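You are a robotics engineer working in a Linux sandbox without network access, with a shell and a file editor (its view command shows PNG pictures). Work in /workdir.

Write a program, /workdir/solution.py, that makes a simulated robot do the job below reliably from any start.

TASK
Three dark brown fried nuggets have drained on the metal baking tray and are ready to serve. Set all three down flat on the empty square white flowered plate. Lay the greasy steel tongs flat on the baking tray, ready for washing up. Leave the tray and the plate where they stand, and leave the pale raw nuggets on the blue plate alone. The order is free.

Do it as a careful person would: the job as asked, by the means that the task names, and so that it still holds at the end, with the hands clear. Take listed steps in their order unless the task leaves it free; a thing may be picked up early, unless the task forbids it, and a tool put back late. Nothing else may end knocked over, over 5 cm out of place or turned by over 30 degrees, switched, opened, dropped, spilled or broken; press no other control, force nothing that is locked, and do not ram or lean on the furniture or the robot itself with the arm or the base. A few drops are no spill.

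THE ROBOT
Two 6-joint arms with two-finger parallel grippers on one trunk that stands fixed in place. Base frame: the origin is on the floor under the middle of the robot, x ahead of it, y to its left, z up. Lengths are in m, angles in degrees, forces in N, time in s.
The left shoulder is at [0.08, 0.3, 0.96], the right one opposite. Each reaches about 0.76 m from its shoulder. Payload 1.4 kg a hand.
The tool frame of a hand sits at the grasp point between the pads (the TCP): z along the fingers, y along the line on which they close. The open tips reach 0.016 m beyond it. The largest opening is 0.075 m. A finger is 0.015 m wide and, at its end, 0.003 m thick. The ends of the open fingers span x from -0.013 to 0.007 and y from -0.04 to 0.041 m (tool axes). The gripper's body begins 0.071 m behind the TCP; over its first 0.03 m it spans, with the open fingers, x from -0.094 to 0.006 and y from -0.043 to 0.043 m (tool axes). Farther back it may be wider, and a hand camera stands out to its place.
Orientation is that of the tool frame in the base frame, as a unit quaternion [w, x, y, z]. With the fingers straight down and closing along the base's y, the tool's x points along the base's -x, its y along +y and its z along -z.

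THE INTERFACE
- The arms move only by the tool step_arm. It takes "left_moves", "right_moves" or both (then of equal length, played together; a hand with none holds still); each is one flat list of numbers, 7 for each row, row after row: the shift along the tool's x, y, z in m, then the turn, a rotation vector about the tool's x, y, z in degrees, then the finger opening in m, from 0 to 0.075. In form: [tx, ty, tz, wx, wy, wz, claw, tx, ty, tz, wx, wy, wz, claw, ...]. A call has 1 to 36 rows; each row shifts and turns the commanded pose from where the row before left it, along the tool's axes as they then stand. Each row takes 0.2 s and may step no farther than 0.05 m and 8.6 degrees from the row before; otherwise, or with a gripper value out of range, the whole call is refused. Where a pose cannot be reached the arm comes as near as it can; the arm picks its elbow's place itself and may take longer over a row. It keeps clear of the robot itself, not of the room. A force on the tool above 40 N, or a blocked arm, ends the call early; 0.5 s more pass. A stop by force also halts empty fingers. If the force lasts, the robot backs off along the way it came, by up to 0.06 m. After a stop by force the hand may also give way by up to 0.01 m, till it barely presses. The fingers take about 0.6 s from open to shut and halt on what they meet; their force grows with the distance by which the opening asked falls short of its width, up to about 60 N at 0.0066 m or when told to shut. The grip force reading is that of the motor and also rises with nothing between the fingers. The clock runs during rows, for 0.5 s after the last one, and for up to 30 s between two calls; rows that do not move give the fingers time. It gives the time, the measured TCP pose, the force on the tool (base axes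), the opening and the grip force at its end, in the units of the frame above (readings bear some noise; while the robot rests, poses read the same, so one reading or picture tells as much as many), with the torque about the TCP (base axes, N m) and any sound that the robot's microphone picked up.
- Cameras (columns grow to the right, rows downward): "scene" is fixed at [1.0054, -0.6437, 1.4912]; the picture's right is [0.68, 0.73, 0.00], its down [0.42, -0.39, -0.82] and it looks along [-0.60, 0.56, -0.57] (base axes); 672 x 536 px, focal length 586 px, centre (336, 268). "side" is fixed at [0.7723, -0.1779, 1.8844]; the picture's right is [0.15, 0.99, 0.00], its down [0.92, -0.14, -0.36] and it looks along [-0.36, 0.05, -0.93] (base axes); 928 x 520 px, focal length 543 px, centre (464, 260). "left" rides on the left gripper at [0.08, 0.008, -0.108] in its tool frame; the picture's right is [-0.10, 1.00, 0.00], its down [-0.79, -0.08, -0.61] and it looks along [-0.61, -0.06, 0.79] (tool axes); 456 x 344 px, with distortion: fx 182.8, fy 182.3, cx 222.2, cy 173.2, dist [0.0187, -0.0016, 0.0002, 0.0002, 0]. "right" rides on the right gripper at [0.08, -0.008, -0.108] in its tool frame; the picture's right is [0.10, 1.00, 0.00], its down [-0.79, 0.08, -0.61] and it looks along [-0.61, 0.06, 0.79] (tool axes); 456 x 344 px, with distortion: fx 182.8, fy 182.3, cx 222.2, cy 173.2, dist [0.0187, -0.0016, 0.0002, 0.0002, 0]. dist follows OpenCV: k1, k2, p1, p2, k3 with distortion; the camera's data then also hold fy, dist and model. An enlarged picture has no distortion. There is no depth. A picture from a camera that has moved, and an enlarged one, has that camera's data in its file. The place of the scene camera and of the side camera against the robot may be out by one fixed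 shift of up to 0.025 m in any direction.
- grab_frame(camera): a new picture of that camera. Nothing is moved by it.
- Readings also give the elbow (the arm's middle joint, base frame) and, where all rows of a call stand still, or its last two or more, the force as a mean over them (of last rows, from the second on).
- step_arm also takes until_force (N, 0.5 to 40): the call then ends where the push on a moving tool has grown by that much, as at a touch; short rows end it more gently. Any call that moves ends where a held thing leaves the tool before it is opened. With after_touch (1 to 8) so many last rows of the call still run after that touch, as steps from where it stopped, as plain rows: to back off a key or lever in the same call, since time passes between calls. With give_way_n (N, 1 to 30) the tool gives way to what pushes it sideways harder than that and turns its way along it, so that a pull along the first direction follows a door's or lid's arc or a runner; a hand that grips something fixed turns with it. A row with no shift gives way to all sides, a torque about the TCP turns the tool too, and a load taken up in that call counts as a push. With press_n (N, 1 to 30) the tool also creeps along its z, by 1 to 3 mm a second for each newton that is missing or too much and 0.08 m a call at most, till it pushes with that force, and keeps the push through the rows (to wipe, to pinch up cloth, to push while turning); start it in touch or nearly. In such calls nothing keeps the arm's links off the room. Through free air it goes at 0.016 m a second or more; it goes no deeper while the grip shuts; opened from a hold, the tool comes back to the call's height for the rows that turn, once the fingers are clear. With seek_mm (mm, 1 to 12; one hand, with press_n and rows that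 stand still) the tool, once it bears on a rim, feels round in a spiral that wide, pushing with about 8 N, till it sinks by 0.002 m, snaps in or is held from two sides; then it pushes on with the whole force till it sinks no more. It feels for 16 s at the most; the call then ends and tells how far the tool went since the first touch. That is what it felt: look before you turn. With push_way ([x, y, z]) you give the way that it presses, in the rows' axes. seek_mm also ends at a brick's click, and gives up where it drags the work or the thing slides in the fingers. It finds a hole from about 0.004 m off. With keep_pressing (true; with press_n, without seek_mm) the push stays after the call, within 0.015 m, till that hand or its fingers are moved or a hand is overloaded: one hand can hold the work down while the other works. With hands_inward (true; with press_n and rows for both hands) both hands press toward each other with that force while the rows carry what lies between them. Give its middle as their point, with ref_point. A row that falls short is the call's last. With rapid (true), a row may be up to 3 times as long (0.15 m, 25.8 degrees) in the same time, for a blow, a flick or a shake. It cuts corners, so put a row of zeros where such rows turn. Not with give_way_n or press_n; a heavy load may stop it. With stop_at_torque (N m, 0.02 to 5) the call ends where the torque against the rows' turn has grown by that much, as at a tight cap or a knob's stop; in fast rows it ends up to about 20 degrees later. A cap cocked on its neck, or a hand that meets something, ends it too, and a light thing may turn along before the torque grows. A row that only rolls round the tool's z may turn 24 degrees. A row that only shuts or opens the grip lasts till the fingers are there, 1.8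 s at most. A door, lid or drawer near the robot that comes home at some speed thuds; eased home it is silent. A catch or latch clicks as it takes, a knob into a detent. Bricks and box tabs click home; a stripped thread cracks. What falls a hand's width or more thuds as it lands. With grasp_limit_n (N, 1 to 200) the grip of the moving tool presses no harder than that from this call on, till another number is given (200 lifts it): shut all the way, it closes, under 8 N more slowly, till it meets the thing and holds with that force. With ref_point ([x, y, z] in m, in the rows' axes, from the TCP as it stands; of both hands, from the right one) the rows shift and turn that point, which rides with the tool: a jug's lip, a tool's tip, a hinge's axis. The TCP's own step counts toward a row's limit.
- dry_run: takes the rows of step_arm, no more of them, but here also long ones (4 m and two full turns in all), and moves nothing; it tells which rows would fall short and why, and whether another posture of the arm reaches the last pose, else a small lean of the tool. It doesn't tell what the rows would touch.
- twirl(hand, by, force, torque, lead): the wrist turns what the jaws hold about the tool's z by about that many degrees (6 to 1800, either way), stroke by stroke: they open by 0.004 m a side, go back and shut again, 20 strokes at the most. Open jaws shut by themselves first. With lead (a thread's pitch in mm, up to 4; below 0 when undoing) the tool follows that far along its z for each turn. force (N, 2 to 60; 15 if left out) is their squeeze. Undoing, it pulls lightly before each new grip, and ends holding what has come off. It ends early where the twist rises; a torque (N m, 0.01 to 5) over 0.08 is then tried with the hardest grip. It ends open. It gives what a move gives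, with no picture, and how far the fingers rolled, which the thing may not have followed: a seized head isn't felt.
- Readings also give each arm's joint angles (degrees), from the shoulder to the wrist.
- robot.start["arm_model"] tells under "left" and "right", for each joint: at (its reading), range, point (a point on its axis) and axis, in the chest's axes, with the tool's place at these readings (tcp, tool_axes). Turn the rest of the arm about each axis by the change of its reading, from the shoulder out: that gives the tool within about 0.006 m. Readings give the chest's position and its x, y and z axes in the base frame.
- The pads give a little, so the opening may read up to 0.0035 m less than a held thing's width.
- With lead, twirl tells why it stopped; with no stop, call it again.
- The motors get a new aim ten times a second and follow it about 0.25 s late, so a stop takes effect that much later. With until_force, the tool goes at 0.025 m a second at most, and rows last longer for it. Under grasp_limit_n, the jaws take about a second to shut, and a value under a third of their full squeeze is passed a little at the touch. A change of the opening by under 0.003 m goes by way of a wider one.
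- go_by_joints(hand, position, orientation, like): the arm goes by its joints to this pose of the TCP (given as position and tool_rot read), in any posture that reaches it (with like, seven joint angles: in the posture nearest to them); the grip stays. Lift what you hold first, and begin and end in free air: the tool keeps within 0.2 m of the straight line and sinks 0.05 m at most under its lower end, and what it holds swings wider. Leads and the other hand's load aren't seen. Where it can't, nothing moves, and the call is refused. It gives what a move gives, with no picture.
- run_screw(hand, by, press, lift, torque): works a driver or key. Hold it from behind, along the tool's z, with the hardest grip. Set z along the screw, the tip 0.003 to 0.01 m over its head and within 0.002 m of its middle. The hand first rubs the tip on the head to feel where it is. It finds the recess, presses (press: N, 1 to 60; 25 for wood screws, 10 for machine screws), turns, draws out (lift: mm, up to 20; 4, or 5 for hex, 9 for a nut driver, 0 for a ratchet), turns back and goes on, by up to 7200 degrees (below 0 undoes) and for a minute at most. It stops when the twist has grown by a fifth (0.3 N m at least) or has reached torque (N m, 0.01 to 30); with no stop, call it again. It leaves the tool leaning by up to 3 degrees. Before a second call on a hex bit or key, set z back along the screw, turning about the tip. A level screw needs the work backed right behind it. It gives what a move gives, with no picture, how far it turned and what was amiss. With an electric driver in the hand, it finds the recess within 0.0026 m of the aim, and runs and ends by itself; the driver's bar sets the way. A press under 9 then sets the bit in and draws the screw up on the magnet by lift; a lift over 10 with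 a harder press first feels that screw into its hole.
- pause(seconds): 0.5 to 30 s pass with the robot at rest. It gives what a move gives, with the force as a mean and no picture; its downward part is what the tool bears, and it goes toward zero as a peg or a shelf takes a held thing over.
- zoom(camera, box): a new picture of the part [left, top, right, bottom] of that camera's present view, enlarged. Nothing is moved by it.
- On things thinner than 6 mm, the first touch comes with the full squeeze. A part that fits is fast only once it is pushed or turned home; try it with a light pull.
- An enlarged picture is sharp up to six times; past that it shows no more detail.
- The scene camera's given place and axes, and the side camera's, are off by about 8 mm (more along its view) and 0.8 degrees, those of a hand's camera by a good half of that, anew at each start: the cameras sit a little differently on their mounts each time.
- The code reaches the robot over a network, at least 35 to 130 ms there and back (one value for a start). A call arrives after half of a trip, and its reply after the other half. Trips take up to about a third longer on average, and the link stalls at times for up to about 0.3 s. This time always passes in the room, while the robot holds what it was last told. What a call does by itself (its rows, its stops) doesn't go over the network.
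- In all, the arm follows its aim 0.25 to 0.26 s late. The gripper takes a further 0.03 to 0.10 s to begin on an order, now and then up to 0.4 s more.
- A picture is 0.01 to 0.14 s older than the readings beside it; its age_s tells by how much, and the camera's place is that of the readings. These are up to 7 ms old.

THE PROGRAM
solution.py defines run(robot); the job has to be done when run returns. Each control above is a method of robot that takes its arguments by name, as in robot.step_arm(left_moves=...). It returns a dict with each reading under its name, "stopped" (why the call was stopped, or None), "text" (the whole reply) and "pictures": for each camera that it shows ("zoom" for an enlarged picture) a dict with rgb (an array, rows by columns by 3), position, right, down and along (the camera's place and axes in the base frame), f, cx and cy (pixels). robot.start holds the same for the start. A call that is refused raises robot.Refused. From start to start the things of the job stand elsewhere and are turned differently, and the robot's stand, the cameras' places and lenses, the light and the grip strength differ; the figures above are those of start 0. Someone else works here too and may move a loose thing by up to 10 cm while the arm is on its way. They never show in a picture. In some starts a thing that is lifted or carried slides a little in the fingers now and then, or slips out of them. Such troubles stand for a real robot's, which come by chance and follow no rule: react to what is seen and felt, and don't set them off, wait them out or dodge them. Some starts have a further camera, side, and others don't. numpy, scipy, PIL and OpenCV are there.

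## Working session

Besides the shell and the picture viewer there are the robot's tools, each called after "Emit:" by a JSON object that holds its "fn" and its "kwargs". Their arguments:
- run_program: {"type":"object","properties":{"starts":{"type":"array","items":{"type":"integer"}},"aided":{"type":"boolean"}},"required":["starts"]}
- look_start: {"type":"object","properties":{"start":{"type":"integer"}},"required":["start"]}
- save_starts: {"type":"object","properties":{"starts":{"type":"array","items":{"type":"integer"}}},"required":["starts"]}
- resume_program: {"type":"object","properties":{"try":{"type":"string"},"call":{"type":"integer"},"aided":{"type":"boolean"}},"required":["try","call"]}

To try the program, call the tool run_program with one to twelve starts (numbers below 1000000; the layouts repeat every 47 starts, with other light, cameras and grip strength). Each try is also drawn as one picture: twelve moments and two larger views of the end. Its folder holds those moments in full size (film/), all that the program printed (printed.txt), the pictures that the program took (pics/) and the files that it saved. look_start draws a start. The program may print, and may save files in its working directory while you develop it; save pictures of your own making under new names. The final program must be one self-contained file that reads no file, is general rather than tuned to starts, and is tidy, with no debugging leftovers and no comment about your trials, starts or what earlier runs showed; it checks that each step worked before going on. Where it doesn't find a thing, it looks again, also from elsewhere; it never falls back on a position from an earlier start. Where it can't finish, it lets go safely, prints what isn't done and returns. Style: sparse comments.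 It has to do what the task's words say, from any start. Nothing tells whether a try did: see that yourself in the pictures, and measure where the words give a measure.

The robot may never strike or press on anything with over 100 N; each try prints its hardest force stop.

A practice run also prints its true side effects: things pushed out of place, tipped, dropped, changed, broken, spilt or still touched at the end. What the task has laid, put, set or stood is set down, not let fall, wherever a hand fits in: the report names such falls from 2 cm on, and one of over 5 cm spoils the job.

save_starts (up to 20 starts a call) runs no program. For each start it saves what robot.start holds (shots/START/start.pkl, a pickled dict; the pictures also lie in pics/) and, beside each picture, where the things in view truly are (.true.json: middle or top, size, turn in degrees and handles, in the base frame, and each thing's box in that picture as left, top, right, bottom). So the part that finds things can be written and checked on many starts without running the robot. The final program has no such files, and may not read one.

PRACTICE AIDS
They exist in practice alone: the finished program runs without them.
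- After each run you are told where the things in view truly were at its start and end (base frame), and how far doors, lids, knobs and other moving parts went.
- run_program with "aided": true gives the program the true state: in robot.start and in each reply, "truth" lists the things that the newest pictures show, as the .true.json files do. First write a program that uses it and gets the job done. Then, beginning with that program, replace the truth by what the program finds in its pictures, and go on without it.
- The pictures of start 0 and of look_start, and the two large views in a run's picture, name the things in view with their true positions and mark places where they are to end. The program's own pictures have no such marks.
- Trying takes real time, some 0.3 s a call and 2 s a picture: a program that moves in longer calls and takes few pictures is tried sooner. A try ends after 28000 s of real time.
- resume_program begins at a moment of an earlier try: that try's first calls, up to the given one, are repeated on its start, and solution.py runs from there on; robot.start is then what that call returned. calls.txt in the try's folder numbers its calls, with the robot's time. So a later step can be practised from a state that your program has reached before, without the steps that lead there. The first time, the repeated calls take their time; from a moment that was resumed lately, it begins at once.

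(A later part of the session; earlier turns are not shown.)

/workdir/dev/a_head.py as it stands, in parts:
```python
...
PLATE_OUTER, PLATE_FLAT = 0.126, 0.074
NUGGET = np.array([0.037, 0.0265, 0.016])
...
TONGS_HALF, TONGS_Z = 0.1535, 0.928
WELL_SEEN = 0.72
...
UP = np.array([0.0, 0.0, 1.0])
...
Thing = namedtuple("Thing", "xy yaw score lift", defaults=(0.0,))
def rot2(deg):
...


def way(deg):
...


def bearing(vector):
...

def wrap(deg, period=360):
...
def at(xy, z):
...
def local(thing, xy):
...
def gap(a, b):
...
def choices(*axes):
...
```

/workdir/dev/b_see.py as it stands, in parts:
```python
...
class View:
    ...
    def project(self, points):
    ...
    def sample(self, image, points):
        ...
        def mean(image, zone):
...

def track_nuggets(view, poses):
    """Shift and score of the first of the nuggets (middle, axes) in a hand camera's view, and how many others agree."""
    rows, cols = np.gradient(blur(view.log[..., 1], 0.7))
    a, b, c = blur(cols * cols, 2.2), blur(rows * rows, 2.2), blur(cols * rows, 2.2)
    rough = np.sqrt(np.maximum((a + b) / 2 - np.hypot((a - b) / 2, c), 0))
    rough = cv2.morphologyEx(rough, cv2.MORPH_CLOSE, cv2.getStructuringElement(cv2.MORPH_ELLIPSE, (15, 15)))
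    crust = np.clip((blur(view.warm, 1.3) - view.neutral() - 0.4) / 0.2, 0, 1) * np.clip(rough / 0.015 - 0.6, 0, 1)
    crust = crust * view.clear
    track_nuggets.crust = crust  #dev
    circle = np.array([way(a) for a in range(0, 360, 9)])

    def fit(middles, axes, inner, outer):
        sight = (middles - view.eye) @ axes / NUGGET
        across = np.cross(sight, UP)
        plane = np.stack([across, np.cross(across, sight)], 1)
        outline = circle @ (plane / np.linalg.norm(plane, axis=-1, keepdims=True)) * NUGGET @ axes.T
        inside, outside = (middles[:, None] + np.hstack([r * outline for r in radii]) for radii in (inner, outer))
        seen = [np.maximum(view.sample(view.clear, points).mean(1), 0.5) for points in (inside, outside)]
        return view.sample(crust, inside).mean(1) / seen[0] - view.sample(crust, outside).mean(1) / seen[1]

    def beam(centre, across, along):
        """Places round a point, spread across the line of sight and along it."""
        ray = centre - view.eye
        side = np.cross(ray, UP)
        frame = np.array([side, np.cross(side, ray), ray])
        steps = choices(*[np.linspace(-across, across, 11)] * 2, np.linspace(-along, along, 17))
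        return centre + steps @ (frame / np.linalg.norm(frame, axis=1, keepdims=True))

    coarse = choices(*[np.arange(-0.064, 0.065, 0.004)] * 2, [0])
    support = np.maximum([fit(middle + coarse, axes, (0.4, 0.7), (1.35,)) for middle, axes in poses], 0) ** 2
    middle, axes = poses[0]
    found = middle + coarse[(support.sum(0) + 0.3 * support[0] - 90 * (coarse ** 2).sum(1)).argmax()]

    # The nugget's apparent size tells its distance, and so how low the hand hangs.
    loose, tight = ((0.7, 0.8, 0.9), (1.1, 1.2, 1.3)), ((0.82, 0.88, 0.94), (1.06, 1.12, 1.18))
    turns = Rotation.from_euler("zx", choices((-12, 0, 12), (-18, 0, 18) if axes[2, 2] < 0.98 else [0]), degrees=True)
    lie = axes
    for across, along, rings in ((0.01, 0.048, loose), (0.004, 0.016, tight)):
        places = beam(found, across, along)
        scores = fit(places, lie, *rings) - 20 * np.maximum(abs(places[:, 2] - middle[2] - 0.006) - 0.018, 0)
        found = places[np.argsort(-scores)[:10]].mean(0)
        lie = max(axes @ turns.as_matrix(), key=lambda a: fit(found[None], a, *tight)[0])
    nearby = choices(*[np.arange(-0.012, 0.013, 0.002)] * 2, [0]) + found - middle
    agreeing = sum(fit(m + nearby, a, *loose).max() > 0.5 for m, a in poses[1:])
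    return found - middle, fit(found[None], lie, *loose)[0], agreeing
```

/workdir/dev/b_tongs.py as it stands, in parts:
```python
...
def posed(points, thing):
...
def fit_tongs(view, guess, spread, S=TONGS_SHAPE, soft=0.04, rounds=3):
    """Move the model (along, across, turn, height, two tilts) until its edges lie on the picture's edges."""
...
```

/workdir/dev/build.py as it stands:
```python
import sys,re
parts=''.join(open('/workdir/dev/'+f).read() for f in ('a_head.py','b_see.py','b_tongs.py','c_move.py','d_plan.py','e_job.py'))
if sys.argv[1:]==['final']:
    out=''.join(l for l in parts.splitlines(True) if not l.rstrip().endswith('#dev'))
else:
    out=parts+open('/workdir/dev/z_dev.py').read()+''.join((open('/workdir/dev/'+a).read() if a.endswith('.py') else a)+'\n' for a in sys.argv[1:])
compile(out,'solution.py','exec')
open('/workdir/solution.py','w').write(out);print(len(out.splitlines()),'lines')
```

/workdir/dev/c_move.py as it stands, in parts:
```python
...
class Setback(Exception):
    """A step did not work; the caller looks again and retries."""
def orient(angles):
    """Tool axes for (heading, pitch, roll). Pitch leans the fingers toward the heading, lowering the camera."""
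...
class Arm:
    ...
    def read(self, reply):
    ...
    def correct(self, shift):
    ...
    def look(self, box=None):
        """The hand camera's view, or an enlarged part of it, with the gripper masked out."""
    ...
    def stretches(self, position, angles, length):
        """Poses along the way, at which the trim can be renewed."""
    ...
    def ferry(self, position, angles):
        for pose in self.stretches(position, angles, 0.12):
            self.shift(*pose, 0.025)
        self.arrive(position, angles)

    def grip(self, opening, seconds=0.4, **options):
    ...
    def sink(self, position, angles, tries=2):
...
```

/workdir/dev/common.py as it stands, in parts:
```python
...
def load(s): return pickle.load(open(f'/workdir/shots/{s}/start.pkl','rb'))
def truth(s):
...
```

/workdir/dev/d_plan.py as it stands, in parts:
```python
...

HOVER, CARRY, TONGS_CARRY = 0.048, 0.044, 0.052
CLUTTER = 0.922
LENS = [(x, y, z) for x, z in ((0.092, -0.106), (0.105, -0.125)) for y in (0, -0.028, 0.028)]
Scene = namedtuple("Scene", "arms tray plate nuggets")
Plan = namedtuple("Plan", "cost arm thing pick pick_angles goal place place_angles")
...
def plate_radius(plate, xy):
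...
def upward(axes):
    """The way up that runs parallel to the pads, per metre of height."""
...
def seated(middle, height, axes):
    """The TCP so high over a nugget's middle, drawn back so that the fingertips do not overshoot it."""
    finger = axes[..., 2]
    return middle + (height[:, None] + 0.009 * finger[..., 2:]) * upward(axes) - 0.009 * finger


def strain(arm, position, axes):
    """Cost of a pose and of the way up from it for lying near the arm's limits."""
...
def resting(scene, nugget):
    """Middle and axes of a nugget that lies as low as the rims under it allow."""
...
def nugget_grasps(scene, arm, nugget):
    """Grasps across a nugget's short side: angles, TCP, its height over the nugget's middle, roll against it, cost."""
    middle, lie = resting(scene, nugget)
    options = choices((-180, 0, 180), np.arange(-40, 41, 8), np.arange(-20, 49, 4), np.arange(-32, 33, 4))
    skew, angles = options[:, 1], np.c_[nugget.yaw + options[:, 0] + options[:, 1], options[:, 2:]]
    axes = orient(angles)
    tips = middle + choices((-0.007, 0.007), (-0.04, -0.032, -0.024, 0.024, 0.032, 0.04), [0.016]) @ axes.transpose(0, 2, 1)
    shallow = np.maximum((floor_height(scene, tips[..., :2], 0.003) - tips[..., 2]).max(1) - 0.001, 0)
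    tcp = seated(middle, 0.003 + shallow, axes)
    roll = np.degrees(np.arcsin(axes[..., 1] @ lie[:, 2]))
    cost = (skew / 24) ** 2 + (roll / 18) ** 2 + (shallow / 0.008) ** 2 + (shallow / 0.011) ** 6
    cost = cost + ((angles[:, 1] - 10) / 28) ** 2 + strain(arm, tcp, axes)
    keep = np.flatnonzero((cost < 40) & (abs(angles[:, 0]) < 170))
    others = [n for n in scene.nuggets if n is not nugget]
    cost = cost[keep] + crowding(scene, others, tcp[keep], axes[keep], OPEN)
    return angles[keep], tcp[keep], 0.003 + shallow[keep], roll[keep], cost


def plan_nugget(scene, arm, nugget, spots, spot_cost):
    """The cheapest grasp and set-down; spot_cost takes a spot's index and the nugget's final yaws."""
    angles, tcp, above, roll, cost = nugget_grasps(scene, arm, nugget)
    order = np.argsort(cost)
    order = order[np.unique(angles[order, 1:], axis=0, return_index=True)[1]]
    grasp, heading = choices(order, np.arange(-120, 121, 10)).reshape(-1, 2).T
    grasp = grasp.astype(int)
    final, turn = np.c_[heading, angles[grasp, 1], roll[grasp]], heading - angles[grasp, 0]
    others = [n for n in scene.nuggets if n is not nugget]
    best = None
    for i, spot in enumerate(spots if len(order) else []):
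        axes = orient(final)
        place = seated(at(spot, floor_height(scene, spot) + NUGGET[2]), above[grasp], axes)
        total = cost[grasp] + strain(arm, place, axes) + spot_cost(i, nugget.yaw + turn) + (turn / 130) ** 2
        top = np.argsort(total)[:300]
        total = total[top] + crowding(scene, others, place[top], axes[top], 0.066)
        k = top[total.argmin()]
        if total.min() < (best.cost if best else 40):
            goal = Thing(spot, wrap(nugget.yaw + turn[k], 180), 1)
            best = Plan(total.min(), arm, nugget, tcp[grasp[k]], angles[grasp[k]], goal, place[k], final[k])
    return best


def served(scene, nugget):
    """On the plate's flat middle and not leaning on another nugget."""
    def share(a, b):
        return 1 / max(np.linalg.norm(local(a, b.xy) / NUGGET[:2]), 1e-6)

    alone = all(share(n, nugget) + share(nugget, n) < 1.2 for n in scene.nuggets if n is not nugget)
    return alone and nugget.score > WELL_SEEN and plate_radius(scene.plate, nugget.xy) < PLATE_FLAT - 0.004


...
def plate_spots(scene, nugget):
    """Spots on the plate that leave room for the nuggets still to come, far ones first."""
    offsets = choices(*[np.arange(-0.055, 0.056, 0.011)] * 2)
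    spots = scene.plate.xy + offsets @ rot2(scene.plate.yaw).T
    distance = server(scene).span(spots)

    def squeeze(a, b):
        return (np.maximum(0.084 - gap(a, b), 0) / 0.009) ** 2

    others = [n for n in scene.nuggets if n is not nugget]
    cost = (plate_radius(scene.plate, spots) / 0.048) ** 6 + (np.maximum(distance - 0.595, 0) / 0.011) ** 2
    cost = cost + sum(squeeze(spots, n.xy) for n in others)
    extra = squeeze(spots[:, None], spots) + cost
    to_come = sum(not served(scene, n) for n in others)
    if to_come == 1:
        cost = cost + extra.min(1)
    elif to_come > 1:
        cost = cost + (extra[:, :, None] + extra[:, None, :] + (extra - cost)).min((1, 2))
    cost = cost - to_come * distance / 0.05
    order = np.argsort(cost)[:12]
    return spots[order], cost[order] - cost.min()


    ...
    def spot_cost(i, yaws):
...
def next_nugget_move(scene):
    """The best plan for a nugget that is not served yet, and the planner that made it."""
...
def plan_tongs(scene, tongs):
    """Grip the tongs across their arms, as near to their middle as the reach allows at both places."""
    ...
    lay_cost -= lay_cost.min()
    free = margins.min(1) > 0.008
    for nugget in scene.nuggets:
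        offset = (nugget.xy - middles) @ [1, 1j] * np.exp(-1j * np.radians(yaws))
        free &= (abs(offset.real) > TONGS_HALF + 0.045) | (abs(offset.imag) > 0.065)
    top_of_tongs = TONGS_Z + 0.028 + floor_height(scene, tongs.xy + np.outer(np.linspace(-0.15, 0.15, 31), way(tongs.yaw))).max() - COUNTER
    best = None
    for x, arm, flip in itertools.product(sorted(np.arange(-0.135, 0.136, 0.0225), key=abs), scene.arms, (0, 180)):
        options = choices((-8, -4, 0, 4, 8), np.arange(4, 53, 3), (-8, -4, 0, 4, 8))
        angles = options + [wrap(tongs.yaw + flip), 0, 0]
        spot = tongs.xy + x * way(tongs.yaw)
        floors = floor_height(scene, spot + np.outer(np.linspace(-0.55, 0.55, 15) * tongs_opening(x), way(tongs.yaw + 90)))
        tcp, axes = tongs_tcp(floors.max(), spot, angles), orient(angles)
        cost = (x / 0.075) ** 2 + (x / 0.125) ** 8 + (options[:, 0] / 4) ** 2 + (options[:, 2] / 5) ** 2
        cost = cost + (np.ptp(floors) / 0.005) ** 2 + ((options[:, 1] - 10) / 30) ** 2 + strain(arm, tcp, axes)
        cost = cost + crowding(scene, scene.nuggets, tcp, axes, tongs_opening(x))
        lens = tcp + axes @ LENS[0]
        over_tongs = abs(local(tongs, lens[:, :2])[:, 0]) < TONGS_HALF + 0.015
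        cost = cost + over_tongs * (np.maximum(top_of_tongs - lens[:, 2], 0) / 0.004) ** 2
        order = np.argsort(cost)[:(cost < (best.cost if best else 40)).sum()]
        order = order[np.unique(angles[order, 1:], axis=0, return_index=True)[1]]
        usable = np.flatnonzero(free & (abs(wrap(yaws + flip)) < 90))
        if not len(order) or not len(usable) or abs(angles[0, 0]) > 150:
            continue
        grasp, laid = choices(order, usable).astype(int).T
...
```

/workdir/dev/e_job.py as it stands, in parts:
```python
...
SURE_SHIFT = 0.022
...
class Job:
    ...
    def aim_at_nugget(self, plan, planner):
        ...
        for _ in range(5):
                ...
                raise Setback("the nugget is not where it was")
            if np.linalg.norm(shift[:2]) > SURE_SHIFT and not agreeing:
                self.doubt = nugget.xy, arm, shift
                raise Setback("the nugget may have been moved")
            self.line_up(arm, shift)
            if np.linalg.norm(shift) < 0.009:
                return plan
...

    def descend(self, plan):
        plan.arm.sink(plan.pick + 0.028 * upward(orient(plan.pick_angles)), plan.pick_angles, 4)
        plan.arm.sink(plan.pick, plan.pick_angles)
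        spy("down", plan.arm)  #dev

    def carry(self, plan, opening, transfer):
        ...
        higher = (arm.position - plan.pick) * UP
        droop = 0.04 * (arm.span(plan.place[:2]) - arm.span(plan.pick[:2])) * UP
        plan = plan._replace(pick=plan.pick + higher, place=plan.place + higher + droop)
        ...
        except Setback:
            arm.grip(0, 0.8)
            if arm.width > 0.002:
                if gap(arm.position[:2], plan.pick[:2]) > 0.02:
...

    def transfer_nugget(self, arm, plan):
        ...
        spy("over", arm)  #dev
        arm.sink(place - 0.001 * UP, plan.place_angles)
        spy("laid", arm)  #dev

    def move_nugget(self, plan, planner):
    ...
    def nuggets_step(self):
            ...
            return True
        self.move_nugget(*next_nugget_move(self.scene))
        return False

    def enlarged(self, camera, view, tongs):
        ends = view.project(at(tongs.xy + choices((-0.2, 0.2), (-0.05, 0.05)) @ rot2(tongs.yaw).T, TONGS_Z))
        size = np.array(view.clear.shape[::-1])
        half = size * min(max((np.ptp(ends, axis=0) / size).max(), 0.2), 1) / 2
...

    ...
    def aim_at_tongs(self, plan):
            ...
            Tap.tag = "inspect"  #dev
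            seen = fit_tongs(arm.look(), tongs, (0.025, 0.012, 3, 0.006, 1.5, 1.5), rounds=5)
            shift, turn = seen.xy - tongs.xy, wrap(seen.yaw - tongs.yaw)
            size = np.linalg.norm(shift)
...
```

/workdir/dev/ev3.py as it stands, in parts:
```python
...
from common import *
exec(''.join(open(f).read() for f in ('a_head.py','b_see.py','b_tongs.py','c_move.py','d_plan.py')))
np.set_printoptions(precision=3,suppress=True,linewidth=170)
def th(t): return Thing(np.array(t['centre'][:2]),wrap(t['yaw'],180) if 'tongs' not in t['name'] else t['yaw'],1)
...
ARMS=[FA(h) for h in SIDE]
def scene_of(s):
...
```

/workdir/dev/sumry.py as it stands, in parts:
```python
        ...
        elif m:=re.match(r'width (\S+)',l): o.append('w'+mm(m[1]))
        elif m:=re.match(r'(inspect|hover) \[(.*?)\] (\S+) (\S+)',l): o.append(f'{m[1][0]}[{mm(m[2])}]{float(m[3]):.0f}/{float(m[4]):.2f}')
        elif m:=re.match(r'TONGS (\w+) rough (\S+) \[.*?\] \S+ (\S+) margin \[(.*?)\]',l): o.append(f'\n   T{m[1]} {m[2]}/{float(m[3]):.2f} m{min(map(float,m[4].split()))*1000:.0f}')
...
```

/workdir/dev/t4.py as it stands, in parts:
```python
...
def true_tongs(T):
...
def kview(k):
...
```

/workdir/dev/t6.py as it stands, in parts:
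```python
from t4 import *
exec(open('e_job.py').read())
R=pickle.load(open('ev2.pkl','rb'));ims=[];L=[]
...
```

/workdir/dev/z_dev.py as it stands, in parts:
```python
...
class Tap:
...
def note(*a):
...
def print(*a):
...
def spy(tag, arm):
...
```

View /workdir/view/a.png

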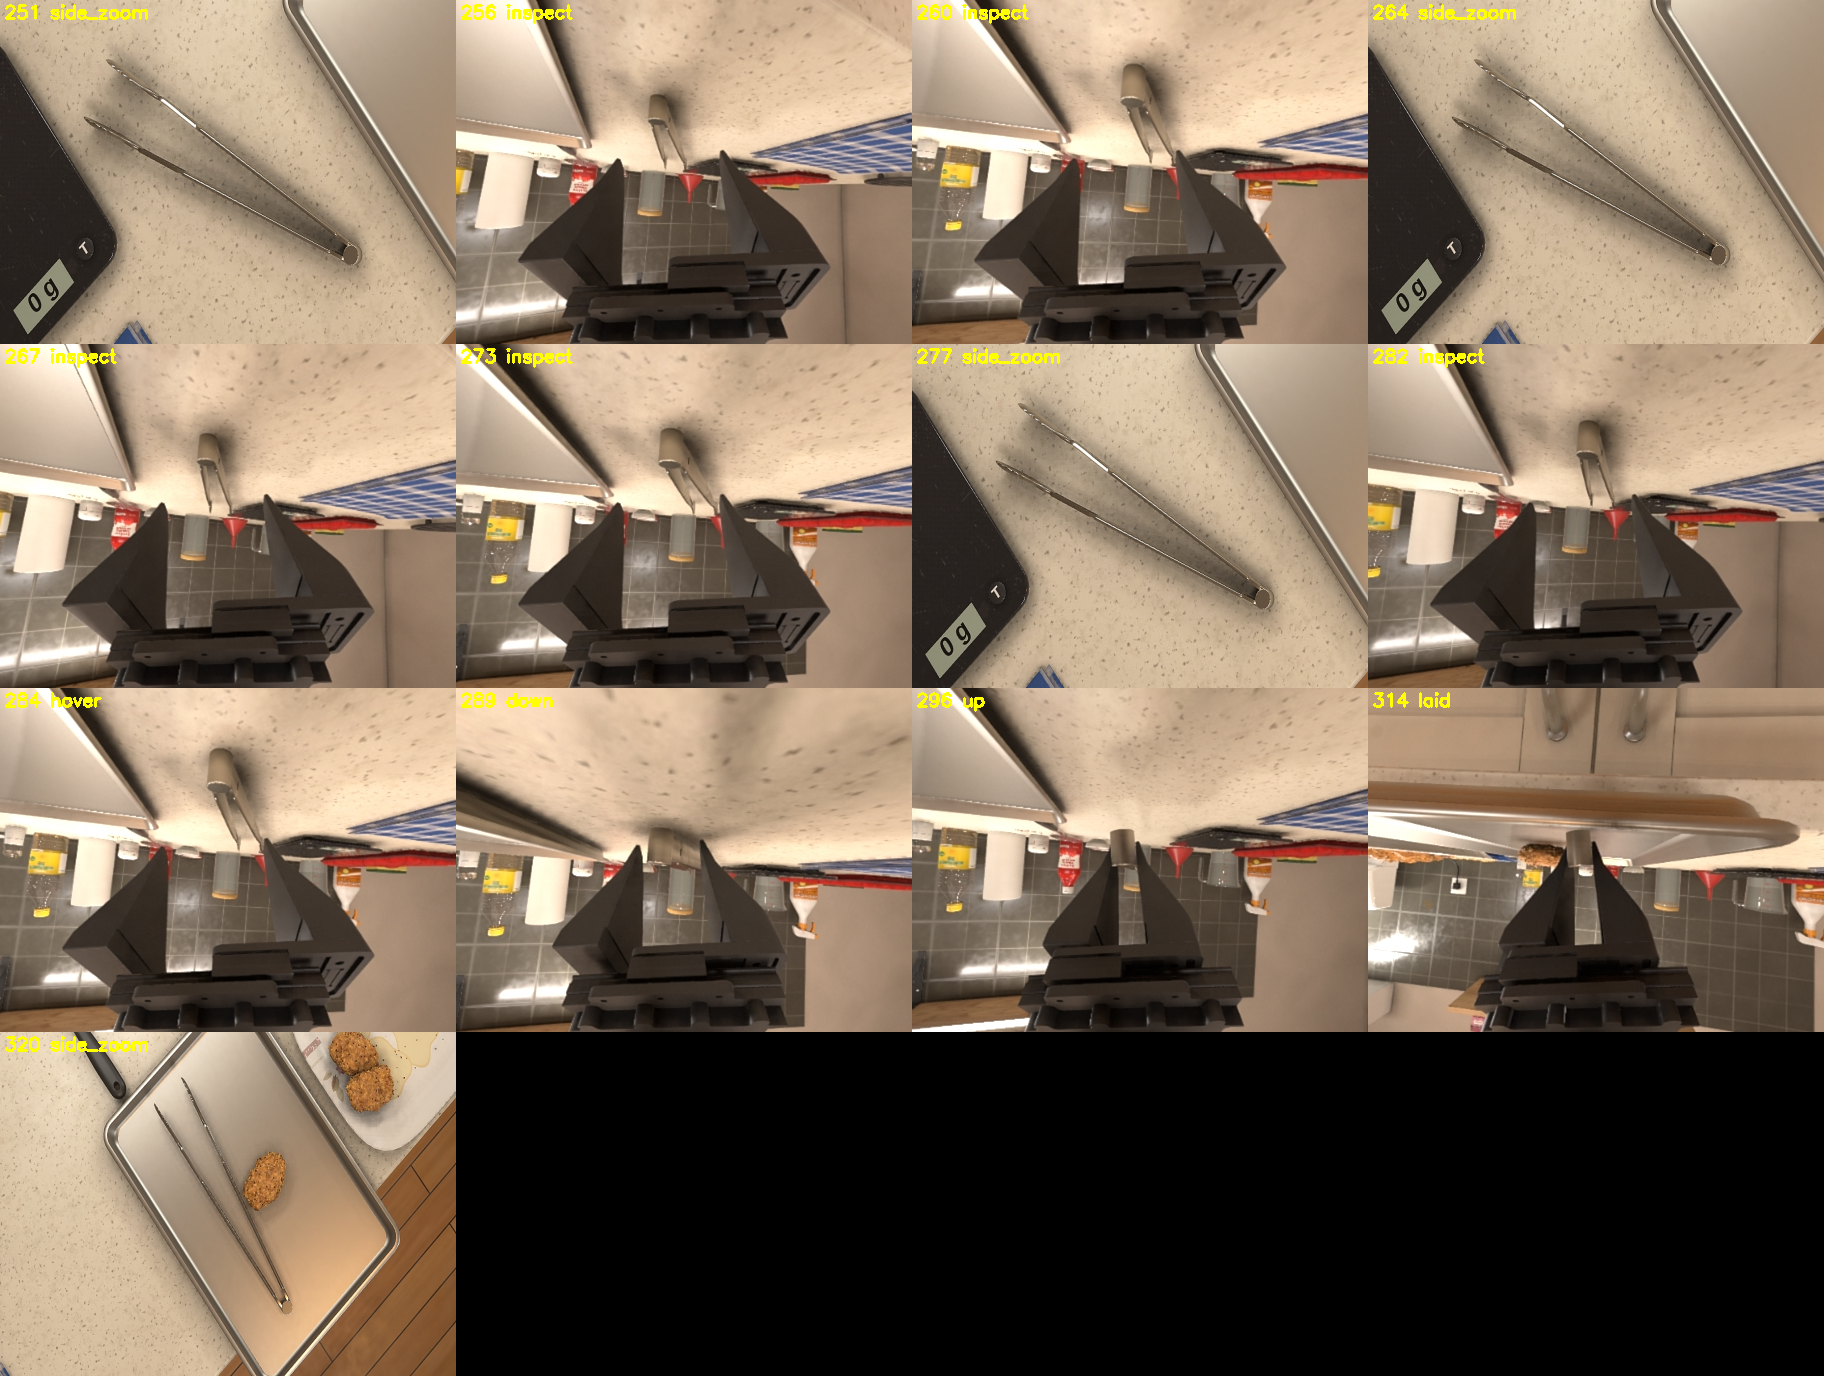

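```bash
cd /workdir/dev; python3 - <<'E'
def sub(f,pairs):
    s=open(f).read()
    for a,b in pairs:
        assert s.count(a)>=1,(f,a)
        s=s.replace(a,b)
    open(f,'w').write(s)
s=open('b_see.py').read()
i=s.index('    circle = np.array([way(a) for a in range(0, 360, 9)])')
s=s[:i]+'''    circle = np.array([way(a) for a in range(0, 360, 9)])

    def outline(middle, axes, radii):
        frame = sight_frame((middle - view.eye) @ axes / NUGGET)
        return np.vstack([middle + r * circle @ frame[:2] * NUGGET @ axes.T for r in radii])

    def covered(points, middle, axes):
        o, d = (middle - view.eye) @ axes / NUGGET, (points - view.eye) @ axes / NUGGET
        return o @ o - (d @ o) ** 2 / (d * d).sum(1) < 1.1

    def fit(shifts, members, others, inner, outer):
        """How well the members' outlines match at each shift; where other nuggets adjoin them does not count."""
        inside, outside = (np.vstack([outline(*pose, radii) for pose in members]) for radii in (inner, outer))
        free = ~np.any([covered(outside, *pose) for pose in members + others], 0)
        inside, outside = shifts[:, None] + inside, shifts[:, None] + outside[free | (free.sum() < 5)]
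        seen = [np.maximum(view.sample(view.clear, points).mean(1), 0.5) for points in (inside, outside)]
        return view.sample(crust, inside).mean(1) / seen[0] - view.sample(crust, outside).mean(1) / seen[1]

    coarse = choices(*[np.arange(-0.064, 0.065, 0.004)] * 2, [0])
    support = np.maximum([fit(coarse, [pose], poses, (0.4, 0.7), (1.35,)) for pose in poses], 0) ** 2
    shift = coarse[(support.sum(0) + 0.3 * support[0] - 90 * (coarse ** 2).sum(1)).argmax()]

    # The nugget's apparent size tells its distance, and so how low the hand hangs.
    loose, tight = ((0.7, 0.8, 0.9), (1.1, 1.2, 1.3)), ((0.82, 0.88, 0.94), (1.06, 1.12, 1.18))
    turns = Rotation.from_euler("zx", choices((-12, 0, 12), (-18, 0, 18) if poses[0][1][2, 2] < 0.98 else [0]), degrees=True)
    none = np.zeros((1, 3))
    for across, along, rings in ((0.01, 0.048, loose), (0.004, 0.016, tight)):
        (middle, axes), *others = [(m + shift, a) for m, a in poses]
        group = [pose for pose in others if covered(outline(middle, axes, (1.2,)), *pose).mean() > 0.2]
        if rings is tight:
            axes = max(axes @ turns.as_matrix(), key=lambda a: fit(none, [(middle, a)], others, *loose)[0])
        steps = choices(*[np.linspace(-across, across, 11)] * 2, np.linspace(-along, along, 17)) @ sight_frame(middle - view.eye)
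        scores = fit(steps, [(middle, axes)] + group, others, *rings)
        scores -= 20 * np.maximum(abs(shift[2] + steps[:, 2] - 0.006) - 0.018, 0)
        step = steps[np.argsort(-scores)[:10]].mean(0)
        shift = shift + step
    nearby = choices(*[np.arange(-0.012, 0.013, 0.002)] * 2, [0]) + step
    agreeing = sum(fit(nearby, [pose], others + [(middle, axes)], *loose).max() > 0.5 for pose in others)
    return shift, fit(step[None], [(middle, axes)] + group, others, *loose)[0], agreeing
'''
s=s.replace('''def track_nuggets(''','''def sight_frame(ray):
    """Two unit vectors across a line of sight, and the one along it."""
    side = np.cross(ray, UP)
    frame = np.array([side, np.cross(side, ray), ray])
    return frame / np.linalg.norm(frame, axis=1, keepdims=True)


def track_nuggets(''')
open('b_see.py','w').write(s)
sub('d_plan.py',[
('0.048, 0.044, 0.052','0.048, 0.041, 0.05'),
('"arms tray plate nuggets")','"arms tray plate nuggets failed", defaults=((),))'),
('(height[:, None] + 0.009 * finger[..., 2:]) * upward(axes) - 0.009 * finger','(height[:, None] + 0.006 * finger[..., 2:]) * upward(axes) - 0.006 * finger'),
('np.arange(-20, 49, 4)','np.arange(-20, 53, 4)'),
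('''    keep = np.flatnonzero((cost < 40)''','''    for plan in scene.failed:
        if plan.arm is arm and gap(plan.thing.xy, nugget.xy) < 0.025:
            cost = cost + 3 * np.exp(-(gap(angles, plan.pick_angles) / 20) ** 2)
    keep = np.flatnonzero((cost < 40)'''),
('''        total = cost[grasp] + strain(arm, place, axes) + spot_cost(i, nugget.yaw + turn) + (turn / 130) ** 2
''','''        path = np.linspace(nugget.xy, spot, 30)[5:]
        passing = sum(np.clip(2 - gap(path, n.xy).min() / 0.03, 0, 0.8) for n in others)
        total = cost[grasp] + strain(arm, place, axes) + spot_cost(i, nugget.yaw + turn) + (turn / 130) ** 2 + passing
'''),
('''    alone = all(share(n, nugget) + share(nugget, n) < 1.2 for n in scene.nuggets if n is not nugget)
    return alone and nugget.score > WELL_SEEN and plate_radius(scene.plate, nugget.xy) < PLATE_FLAT - 0.004
''','''    def well_placed(n):
        return n.score > WELL_SEEN and plate_radius(scene.plate, n.xy) < PLATE_FLAT - 0.004

    neighbours = [n for n in scene.nuggets if n is not nugget and well_placed(n)]
    return well_placed(nugget) and all(share(n, nugget) + share(nugget, n) < 1.2 for n in neighbours)
'''),
('''    cost = cost - to_come * distance / 0.05
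''','''    cost = cost - to_come * (distance / 0.05 + gap(spots, scene.tray.xy) / 0.12)
'''),
('options = choices((-8, -4, 0, 4, 8), np.arange(4, 53, 3), (-8, -4, 0, 4, 8))','options = choices(range(-16, 17, 4), range(4, 56, 3), range(-12, 13, 4))'),
('''        order = np.argsort(cost)[:(cost < (best.cost if best else 40)).sum()]''','''        order = np.argsort(cost)[:(cost < (best.cost if best else 80)).sum()]'''),
('''        order = order[np.unique(angles[order, 1:], axis=0, return_index=True)[1]]
        usable =''','''        order = order[np.sort(np.unique(angles[order, 1:], axis=0, return_index=True)[1])[:40]]
        usable ='''),
('''        if total.min() < (best.cost if best else 40):
            goal = Thing(middles''','''        if total.min() < (best.cost if best else 80):
            goal = Thing(middles'''),
])
sub('c_move.py',[
('self.stretches(position, angles, 0.12):\n            self.shift(*pose, 0.025)\n','self.stretches(position, angles, 0.1):\n            self.shift(*pose, 0.025)\n            spy("way", self)  #dev\n'),
])
sub('e_job.py',[
('''            if np.linalg.norm(shift[:2]) > SURE_SHIFT and not agreeing:
                self.doubt = nugget.xy, arm, shift
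                raise Setback("the nugget may have been moved")
''','''            if np.linalg.norm(shift[:2]) > SURE_SHIFT and not agreeing:
                if np.linalg.norm(shift[:2]) < (0.036 if arm.lined_up else 0.065):
                    self.doubt = nugget.xy, arm, shift
                raise Setback("the nugget may have been moved")
'''),
('''        plan.arm.sink(plan.pick + 0.028 * upward(orient(plan.pick_angles)), plan.pick_angles, 4)
        plan.arm.sink(plan.pick, plan.pick_angles)
''','''        """Down till the fingertips rest lightly on what the thing lies on."""
        arm, up = plan.arm, upward(orient(plan.pick_angles))
        arm.sink(plan.pick + 0.028 * up, plan.pick_angles, 4)
        arm.sink(plan.pick - (0.007 + 0.4 * max(arm.offset[2], 0)) * up, plan.pick_angles)
'''),
('droop = 0.04 *','droop = 0.02 *'),
('''            arm.grip(0, 0.8)
''','''            arm.grip(0, 1.8)
'''),
('arm.sink(place - 0.001 * UP,','arm.sink(place - 0.002 * UP,'),
('''        self.move_nugget(*next_nugget_move(self.scene))
        return False
''','''        plan, planner = next_nugget_move(self.scene)
        offset = plan.arm.offset
        try:
            self.move_nugget(plan, planner)
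        except Setback:
            if not self.doubt:
                plan.arm.correct((offset - plan.arm.offset) / 2)
                self.scene = self.scene._replace(failed=(*self.scene.failed, plan))
            raise
        return False
'''),
('''            seen = fit_tongs(arm.look(), tongs, (0.025, 0.012, 3, 0.006, 1.5, 1.5), rounds=5)
''','''            view = arm.look()
            seen = fit_tongs(view, tongs, (0.025, 0.012, 3, 0.006, 1.5, 1.5), rounds=5)
            rest = fit_tongs.rest  #dev
            Tap.tag = "inspect_zoom"  #dev
            z = fit_tongs(self.enlarged(arm.hand, view, seen), seen, (0.012, 0.004, 1.5, 0.006, 1.5, 1.5), rounds=5)  #dev
            note("zoomed", local(tongs, z.xy), wrap(z.yaw - tongs.yaw), z.score, fit_tongs.rest)  #dev
            fit_tongs.rest = rest  #dev
'''),
('''        ends = view.project(at(tongs.xy + choices((-0.2, 0.2), (-0.05, 0.05)) @ rot2(tongs.yaw).T, TONGS_Z))
''','''        box = choices((-0.2, 0.2), (-0.05, 0.05), [TONGS_Z]) if camera in self.mounts else choices((-0.18, 0.18), (-0.03, 0.03), (0.91, 0.95))
        ends = view.project(posed(box, tongs))
'''),
])
s=open('sumry.py').read()
s=s.replace("(inspect|hover)","(inspect|hover|zoomed)")
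open('sumry.py','w').write(s)
E
R="012_* 013_* 014_*" python3 t8.py | grep -v "start12 \(9\|10\|11\)" | awk 'NR<22 || /\[\[|^ \[/'
```

```text
12_start12 84 [11. 40.  4.] [1. 6. 4.] 0.93 2 tilt 37 25 z 0.938 0.939
12_start12 129 [ 9. 44.  8.] [6. 7. 0.] 0.96 2 tilt 17 16 z 0.935 0.937
12_start12 132 [17. 44. -4.] [11.  9. -2.] 0.95 2 tilt 17 16 z 0.935 0.937
13_start61 79 [-61.  44.   4.] [ 12. -18.  -2.] 0.83 0 tilt 0 0 z 0.933 0.934
13_start86 37 [-81.  44.   3.] [ 13. -27.   4.] 0.66 0 tilt 0 0 z 0.933 0.934
13_start86 43 [-81.  48.   4.] [ 10. -19.   5.] 0.73 1 tilt 0 0 z 0.933 0.934
13_start86 47 [-81.  48.   4.] [ 11. -19.   5.] 0.66 1 tilt 0 0 z 0.933 0.934
13_start86 99 [-62.  48.  17.] [ 10. -13.  19.] 0.80 1 tilt 0 0 z 0.933 0.934
13_start86 105 [-61.  48.  25.] [  7. -11.  18.] 0.87 0 tilt 0 0 z 0.933 0.934
13_start86 117 [-59.  48.  24.] [  7. -13.  18.] 0.98 0 tilt 0 0 z 0.933 0.934
13_start86 122 [-43.  48.  12.] [ 12. -12.  20.] 0.96 1 tilt 0 0 z 0.933 0.934
13_start86 127 [-60.  48.  24.] [  7. -14.  18.] 0.97 0 tilt 0 0 z 0.933 0.934
13_start86 129 [-52.  48.  16.] [ 10. -10.  18.] 0.98 0 tilt 0 0 z 0.933 0.934
14_start19 12 [84. 40. -8.] [ 6. 22.  5.] 0.88 2 tilt 0 0 z 0.934 0.934
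14_start19 15 [84. 44. -8.] [ 6. 23.  4.] 0.89 2 tilt 0 0 z 0.934 0.934
14_start19 118 [64. 40. -0.] [ 8. 21.  2.] 0.91 0 tilt 0 0 z 0.933 0.934
14_start19 124 [63. 41. -0.] [ 9. 20.  2.] 0.92 0 tilt 0 0 z 0.933 0.934
14_start38 78 [ 4. 44.  8.] [12. -2. -2.] 0.95 1 tilt 30 16 z 0.938 0.939
14_start38 83 [ 4. 44.  8.] [12. -2. -2.] 0.95 1 tilt 30 16 z 0.938 0.939
14_start38 85 [ 4. 44.  8.] [12. -3. -2.] 0.95 1 tilt 30 16 z 0.938 0.939
14_start38 87 [ 4. 44.  8.] [11. -3. -2.] 0.95 1 tilt 30 16 z 0.938 0.939
[[ -2.082 -27.321  -8.333   0.659]
 [  0.455 -16.133  -6.314   0.791]
 [ 10.509  -1.223  -1.971   0.931]
 [ 12.642  11.985  18.246   0.954]
 [ 22.152  23.183  23.048   0.979]]
```

```bash
cd /workdir/dev; cat > t15.py <<'E'
from t4 import *
d='014_start38';last=truth(38);tray,plate=th(get(last,'baking tray')[0]),th(get(last,'square flowered plate')[0])
for k in pickle.load(open(f'../runs/{d}/kept.pkl','rb')):
    if k['call'] not in (71,78,83): continue
    N=[Thing(np.array(x[:2]),wrap(x[2],180),1) for x in ((.66,-.343,-157),(.613,-.332,-119),(.64,-.15,-90))]
    v=kview(k);sc=Scene(ARMS,tray,plate,N)
    for o in ((0,1,2),(1,0,2)):
      for e in ((0,0,0),(.02,.01,0),(-.01,-.02,0)):
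        poses=[resting(sc,N[i]) for i in o];t0=time.time()
        sh,s,a=track_nuggets(v,[(m+e,a) for m,a in poses]);print(k['call'],o,(sh+e)*1000,'%.2f'%s,a,'%.1fs'%(time.time()-t0))
for s in (38,40,42,7):
    sc=scene_of(s)._replace(nuggets=[]);t=true_tongs(truth(s));o=[]
    for far in (0,.01,.02,.03,.04):
        d=far*way(bearing(t.xy-ARMS[0].base[:2])-10);t0=time.time()
        p=plan_tongs(sc._replace(tray=sc.tray._replace(xy=sc.tray.xy+d)),t._replace(xy=t.xy+d))
        o.append(f'{p.cost:.0f} x{local(t,p.pick[:2]-d)[0]:.3f} {p.pick_angles.round()}' if p else 'NONE')
    print(s,t.yaw,o,time.time()-t0)
E
python3 t15.py
```

```text
71 (0, 1, 2) [11.719 -4.076  1.615] 0.83 1 1.3s
71 (0, 1, 2) [10.874 -4.335  2.103] 0.84 1 1.1s
71 (0, 1, 2) [11.076 -4.059  1.864] 0.83 1 1.1s
71 (1, 0, 2) [ 7.47  -8.311  0.225] 0.91 1 0.7s
71 (1, 0, 2) [ 6.909 -8.506  0.702] 0.92 1 0.7s
71 (1, 0, 2) [ 6.378 -8.827  0.94 ] 0.92 1 0.7s
78 (0, 1, 2) [ 4.851 -2.174  5.23 ] 0.89 1 1.3s
78 (0, 1, 2) [ 5.198 -2.293  5.1  ] 0.89 1 1.2s
78 (0, 1, 2) [ 5.146 -2.259  5.1  ] 0.89 1 1.2s
78 (1, 0, 2) [11.563 -2.116 -1.769] 0.95 1 0.8s
78 (1, 0, 2) [12.194 -1.874 -2.134] 0.94 1 0.7s
78 (1, 0, 2) [11.754 -2.198 -1.859] 0.95 1 0.6s
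83 (0, 1, 2) [ 5.121 -2.472  4.911] 0.89 1 1.1s
83 (0, 1, 2) [ 5.12  -2.553  4.964] 0.89 1 1.1s
83 (0, 1, 2) [ 5.073 -2.359  5.003] 0.88 1 1.0s
83 (1, 0, 2) [11.989 -2.338 -1.815] 0.95 1 0.8s
83 (1, 0, 2) [11.951 -2.377 -1.838] 0.95 1 0.7s
83 (1, 0, 2) [11.98  -2.252 -1.813] 0.95 1 0.6s
38 24.0 ['17 x-0.135 [ 20.  49. -12.]', '25 x-0.135 [ 12.  49. -12.]', '35 x-0.135 [ 12.  52. -12.]', '50 x-0.135 [ 12.  55. -12.]', 'NONE'] 1.819045066833496
40 -175.0 ['16 x0.135 [  5.  49. -12.]', '23 x0.135 [ 1. 52. -8.]', '38 x0.135 [ 1. 55. -8.]', '51 x0.135 [ -7.  55. -12.]', 'NONE'] 1.261763095855713
42 -7.0 ['16 x-0.135 [ -7.  49. -12.]', '22 x-0.135 [-7. 52. -8.]', '33 x-0.135 [-11.  55.   0.]', 'NONE', 'NONE'] 1.9770898818969727
7 7.0 ['8 x-0.113 [ 3. 49.  0.]', '8 x-0.135 [ 3. 46. -4.]', '10 x-0.135 [ 3. 49.  0.]', '11 x-0.135 [ 3. 49. -4.]', '16 x-0.135 [  7.  49. -12.]'] 1.3390636444091797
```

```bash
cd /workdir/dev; python3 ev3.py | sed 's/  */ /g' | awk 'NR%3==0 || /NONE/' | cut -c1-220
```

```text
44 45 [ 0.496 -0.085] [ 0.476 -0.368] Sr0.3(20,0) Sr0.2(16,0) Sr0.3(20,-4) r [0.048 0.051 0.033] 10s
11 12 [ 0.5 -0.072] [ 0.505 -0.352] Sr0.6(24,0) Sr0.6(24,-4) Sr0.3(12,-4) r [0.045 0.039 0.044] 8s
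3 4 [ 0.595 -0.131] [ 0.578 -0.427] Sr1.8(40,4) Sr1.3(28,-4) Sr1.8(36,-8) r [0.049 0.038 0.045] 6s
15 16 [ 0.595 -0.075] [ 0.571 -0.44 ] Sr1.8(40,-4) Sr1.3(36,-4) Sr3.7(48,-4) r [0.045 0.038 0.047] 6s
41 42 [ 0.602 -0.088] [ 0.585 -0.416] Sr1.9(40,0) Sr1.8(36,-4) Sr2.1(40,-4) r [0.045 0.045 0.048] 6s
45 46 [ 0.596 -0.02 ] [ 0.567 -0.311] Sr1.1(36,0) Sr1.7(40,-4) Sr3.5(44,-8) r [0.043 0.045 0.042] 6s
22 23 [0.604 0.022] [ 0.575 -0.271] Sr1.2(36,0) Sr1.8(44,-4) Sr5.1(44,-12) r [0.038 0.048 0.04 ] 8s
1 2 [0.602 0.016] [ 0.607 -0.264] Sr1.8(40,0) Sr1.9(40,-4) Rl3.3(48,8) Sr0.8(32,0) r [0.053 0.047 0.037] 10s
12 13 [0.615 0.095] [ 0.62 -0.185] Sr2.5(40,-8) Rl2.1(36,0) Sr1.5(40,0) Rl3.1(44,8) Sr0.9(36,0) r [0.042 0.046 0.04 ] 15s
32 132 [ 0.652 -0.128] [ 0.63 -0.417] Sr2.2(44,0) Sr2.9(40,-8) Sr5.6(44,-12) r [0.041 0.039 0.05 ] 7s
38 138 [ 0.637 -0.135] [ 0.642 -0.415] Sr2.0(44,0) Sr2.3(36,-4) Sr3.5(44,-8) r [0.046 0.053 0.051] 5s
39 139 [0.643 0.058] [ 0.648 -0.222] Sr2.1(44,0) Sr5.0(48,-12) Rl5.5(48,8) Sr1.3(36,0) r [0.045 0.036 0.057] 8s
```

```bash
cd /workdir/dev; python3 build.py SPY=True
```

```text
1394 lines
```

Emit:
{"fn": "run_program", "kwargs": {"starts": [86,38,85,12,42], "aided": true}}

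```text
start 86: the program ran to its end; ended at 385 s after 263 calls; force stops 0; side effects: none; picture: runs/015_start86/film.png
truly, at the start (base frame, m): fried chicken nugget middle [0.54, 0.02, 0.934], turned -90.0 degrees; nugget plate top [0.655, -0.21, 0.919], turned -90.0 degrees; fried chicken nugget middle [0.56, 0.12, 0.933], turned -90.0 degrees; fried chicken nugget middle [0.64, 0.05, 0.933], turned -90.0 degrees; tongs middle [0.677, 0.306, 0.928], turned 18.0 degrees; baking sheet top [0.65, 0.07, 0.918], turned 0.0 degrees; square flowered plate middle [0.655, -0.21, 0.929], turned -90.0 degrees; baking tray middle [0.65, 0.07, 0.923], turned 0.0 degrees; tea towel middle [0.649, 0.61, 0.917]; left cupboard door middle [0.572, 0.345, 0.513], turned to 0.0 degrees (shut 0.0, open 108.0)
truly, at the end (base frame, m): fried chicken nugget middle [0.664, -0.252, 0.935], turned -142.0 degrees; nugget plate top [0.655, -0.21, 0.919], turned -90.0 degrees; fried chicken nugget middle [0.642, -0.169, 0.934], turned 0.0 degrees; fried chicken nugget middle [0.598, -0.225, 0.934], turned -171.0 degrees; tongs middle [0.652, 0.101, 0.932], turned -26.0 degrees; baking sheet top [0.65, 0.07, 0.918], turned 0.0 degrees; tea towel middle [0.649, 0.61, 0.917]
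truly, parts that move: left cupboard door turns from 0 (shut) to 108 (open) degrees: 0 at the start, 0 to 0 on the way, 0 at the end; right cupboard door turns from 0 (shut) to 108 (open) degrees: 0 at the start, 0 to 0 on the way, 0 at the end; kitchen scale tare button slides from 0 (shut) to 2 (open) mm: -0 at the start, -0 to -0 on the way, -0 at the end
Looking again: the nugget may have been moved
True True

start 38: the program ran to its end; ended at 232 s after 161 calls; force stops 0; side effects: none; picture: runs/015_start38/film.png
truly, at the start (base frame, m): fried chicken nugget middle [0.54, -0.18, 0.934], turned -90.0 degrees; nugget plate top [0.655, -0.41, 0.919], turned -90.0 degrees; fried chicken nugget middle [0.56, -0.08, 0.933], turned -90.0 degrees; fried chicken nugget middle [0.64, -0.15, 0.933], turned -90.0 degrees; tongs middle [0.766, 0.139, 0.928], turned 24.0 degrees; baking sheet top [0.65, -0.13, 0.918], turned 0.0 degrees; tea towel middle [0.649, 0.41, 0.917]; square flowered plate middle [0.655, -0.41, 0.929], turned -90.0 degrees; baking tray middle [0.65, -0.13, 0.923], turned 0.0 degrees; kitchen scale tare button middle [0.819, 0.275, 0.933], slid to -0.0 (shut 0.0, open 0.002); left cupboard door middle [0.572, 0.145, 0.513], turned to 0.0 degrees (shut 0.0, open 108.0)
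truly, at the end (base frame, m): fried chicken nugget middle [0.635, -0.45, 0.935], turned -163.0 degrees; nugget plate top [0.654, -0.407, 0.919], turned -90.0 degrees; fried chicken nugget middle [0.674, -0.356, 0.934], turned 175.0 degrees; fried chicken nugget middle [0.598, -0.371, 0.934], turned -121.0 degrees; tongs middle [0.652, -0.11, 0.932], turned -26.0 degrees; baking sheet top [0.65, -0.13, 0.918], turned 0.0 degrees; tea towel middle [0.649, 0.41, 0.917]; square flowered plate middle [0.654, -0.407, 0.929], turned -90.0 degrees
truly, parts that move: kitchen scale tare button slides from 0 (shut) to 2 (open) mm: -0 at the start, -0 to -0 on the way, -0 at the end; left cupboard door turns from 0 (shut) to 108 (open) degrees: 0 at the start, 0 to 0 on the way, 0 at the end; right cupboard door turns from 0 (shut) to 108 (open) degrees: 0 at the start, 0 to 0 on the way, 0 at the end
True True

start 85: the program ran to its end; ended at 239 s after 161 calls; force stops 0; side effects: none; picture: runs/015_start85/film.png
truly, at the start (base frame, m): fried chicken nugget middle [0.54, -0.18, 0.934], turned -90.0 degrees; nugget plate top [0.655, -0.41, 0.919], turned -90.0 degrees; fried chicken nugget middle [0.56, -0.08, 0.933], turned -90.0 degrees; fried chicken nugget middle [0.64, -0.15, 0.933], turned -90.0 degrees; tongs middle [0.766, 0.139, 0.928], turned 24.0 degrees; baking sheet top [0.65, -0.13, 0.918], turned 0.0 degrees; tea towel middle [0.649, 0.41, 0.917]; square flowered plate middle [0.655, -0.41, 0.929], turned -90.0 degrees; baking tray middle [0.65, -0.13, 0.923], turned 0.0 degrees; kitchen scale tare button middle [0.819, 0.275, 0.933], slid to -0.0 (shut 0.0, open 0.002); left cupboard door middle [0.572, 0.145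, 0.513], turned to 0.0 degrees (shut 0.0, open 108.0)
truly, at the end (base frame, m): fried chicken nugget middle [0.623, -0.453, 0.935], turned -172.0 degrees; nugget plate top [0.655, -0.41, 0.919], turned -90.0 degrees; fried chicken nugget middle [0.674, -0.356, 0.934], turned -174.0 degrees; fried chicken nugget middle [0.6, -0.373, 0.934], turned -114.0 degrees; tongs middle [0.652, -0.108, 0.932], turned -27.0 degrees; baking sheet top [0.65, -0.13, 0.918], turned 0.0 degrees; tea towel middle [0.649, 0.41, 0.917]; square flowered plate middle [0.655, -0.41, 0.929], turned -90.0 degrees
truly, parts that move: kitchen scale tare button slides from 0 (shut) to 2 (open) mm: -0 at the start, -0 to -0 on the way, -0 at the end; left cupboard door turns from 0 (shut) to 108 (open) degrees: 0 at the start, 0 to 0 on the way, 0 at the end; right cupboard door turns from 0 (shut) to 108 (open) degrees: 0 at the start, 0 to 0 on the way, 0 at the end
True True

start 12: the program ran to its end; ended at 330 s after 219 calls; force stops 0; side effects: none; picture: runs/015_start12/film.png
truly, at the start (base frame, m): fried chicken nugget middle [0.49, 0.07, 0.934], turned -90.0 degrees; nugget plate top [0.605, -0.16, 0.919], turned -90.0 degrees; fried chicken nugget middle [0.51, 0.17, 0.933], turned -90.0 degrees; fried chicken nugget middle [0.59, 0.1, 0.933], turned -90.0 degrees; tongs middle [0.729, 0.378, 0.928], turned 1.0 degrees; baking sheet top [0.6, 0.12, 0.918], turned 0.0 degrees; square flowered plate middle [0.605, -0.16, 0.929], turned -90.0 degrees; baking tray middle [0.6, 0.12, 0.923], turned 0.0 degrees; left cupboard door middle [0.522, 0.395, 0.513], turned to 0.0 degrees (shut 0.0, open 108.0)
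truly, at the end (base frame, m): fried chicken nugget middle [0.624, -0.2, 0.935], turned -132.0 degrees; nugget plate top [0.605, -0.16, 0.919], turned -90.0 degrees; fried chicken nugget middle [0.629, -0.12, 0.934], turned 44.0 degrees; fried chicken nugget middle [0.552, -0.16, 0.934], turned -135.0 degrees; tongs middle [0.606, 0.15, 0.932], turned -22.0 degrees; baking sheet top [0.601, 0.12, 0.918], turned 0.0 degrees; tea towel middle [0.599, 0.66, 0.917]
truly, parts that move: left cupboard door turns from 0 (shut) to 108 (open) degrees: 0 at the start, 0 to 0 on the way, 0 at the end; right cupboard door turns from 0 (shut) to 108 (open) degrees: 0 at the start, 0 to 0 on the way, 0 at the end; kitchen scale tare button slides from 0 (shut) to 2 (open) mm: -0 at the start, -0 to -0 on the way, -0 at the end
True True

start 42: the program ran to its end; ended at 229 s after 161 calls; force stops 0; side effects: none; picture: runs/015_start42/film.png
truly, at the start (base frame, m): fried chicken nugget middle [0.54, -0.18, 0.934], turned -90.0 degrees; nugget plate top [0.655, -0.41, 0.919], turned -90.0 degrees; fried chicken nugget middle [0.56, -0.08, 0.933], turned -90.0 degrees; fried chicken nugget middle [0.64, -0.15, 0.933], turned -90.0 degrees; tongs middle [0.804, 0.079, 0.928], turned -7.0 degrees; baking sheet top [0.65, -0.13, 0.918], turned 0.0 degrees; tea towel middle [0.649, 0.41, 0.917]; square flowered plate middle [0.655, -0.41, 0.929], turned -90.0 degrees; baking tray middle [0.65, -0.13, 0.923], turned 0.0 degrees; kitchen scale tare button middle [0.819, 0.275, 0.933], slid to -0.0 (shut 0.0, open 0.002); left cupboard door middle [0.572, 0.145, 0.513], turned to 0.0 degrees (shut 0.0, open 108.0)
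truly, at the end (base frame, m): fried chicken nugget middle [0.64, -0.46, 0.935], turned -52.0 degrees; nugget plate top [0.654, -0.41, 0.919], turned -90.0 degrees; fried chicken nugget middle [0.655, -0.348, 0.934], turned -161.0 degrees; fried chicken nugget middle [0.598, -0.4, 0.934], turned -95.0 degrees; tongs middle [0.647, -0.124, 0.932], turned -27.0 degrees; baking sheet top [0.651, -0.13, 0.918], turned 0.0 degrees; tea towel middle [0.649, 0.41, 0.917]; square flowered plate middle [0.654, -0.41, 0.929], turned -90.0 degrees
truly, parts that move: kitchen scale tare button slides from 0 (shut) to 2 (open) mm: -0 at the start, -0 to -0 on the way, -0 at the end; left cupboard door turns from 0 (shut) to 108 (open) degrees: 0 at the start, 0 to 0 on the way, 0 at the end; right cupboard door turns from 0 (shut) to 108 (open) degrees: 0 at the start, 0 to 0 on the way, 0 at the end
True True
```

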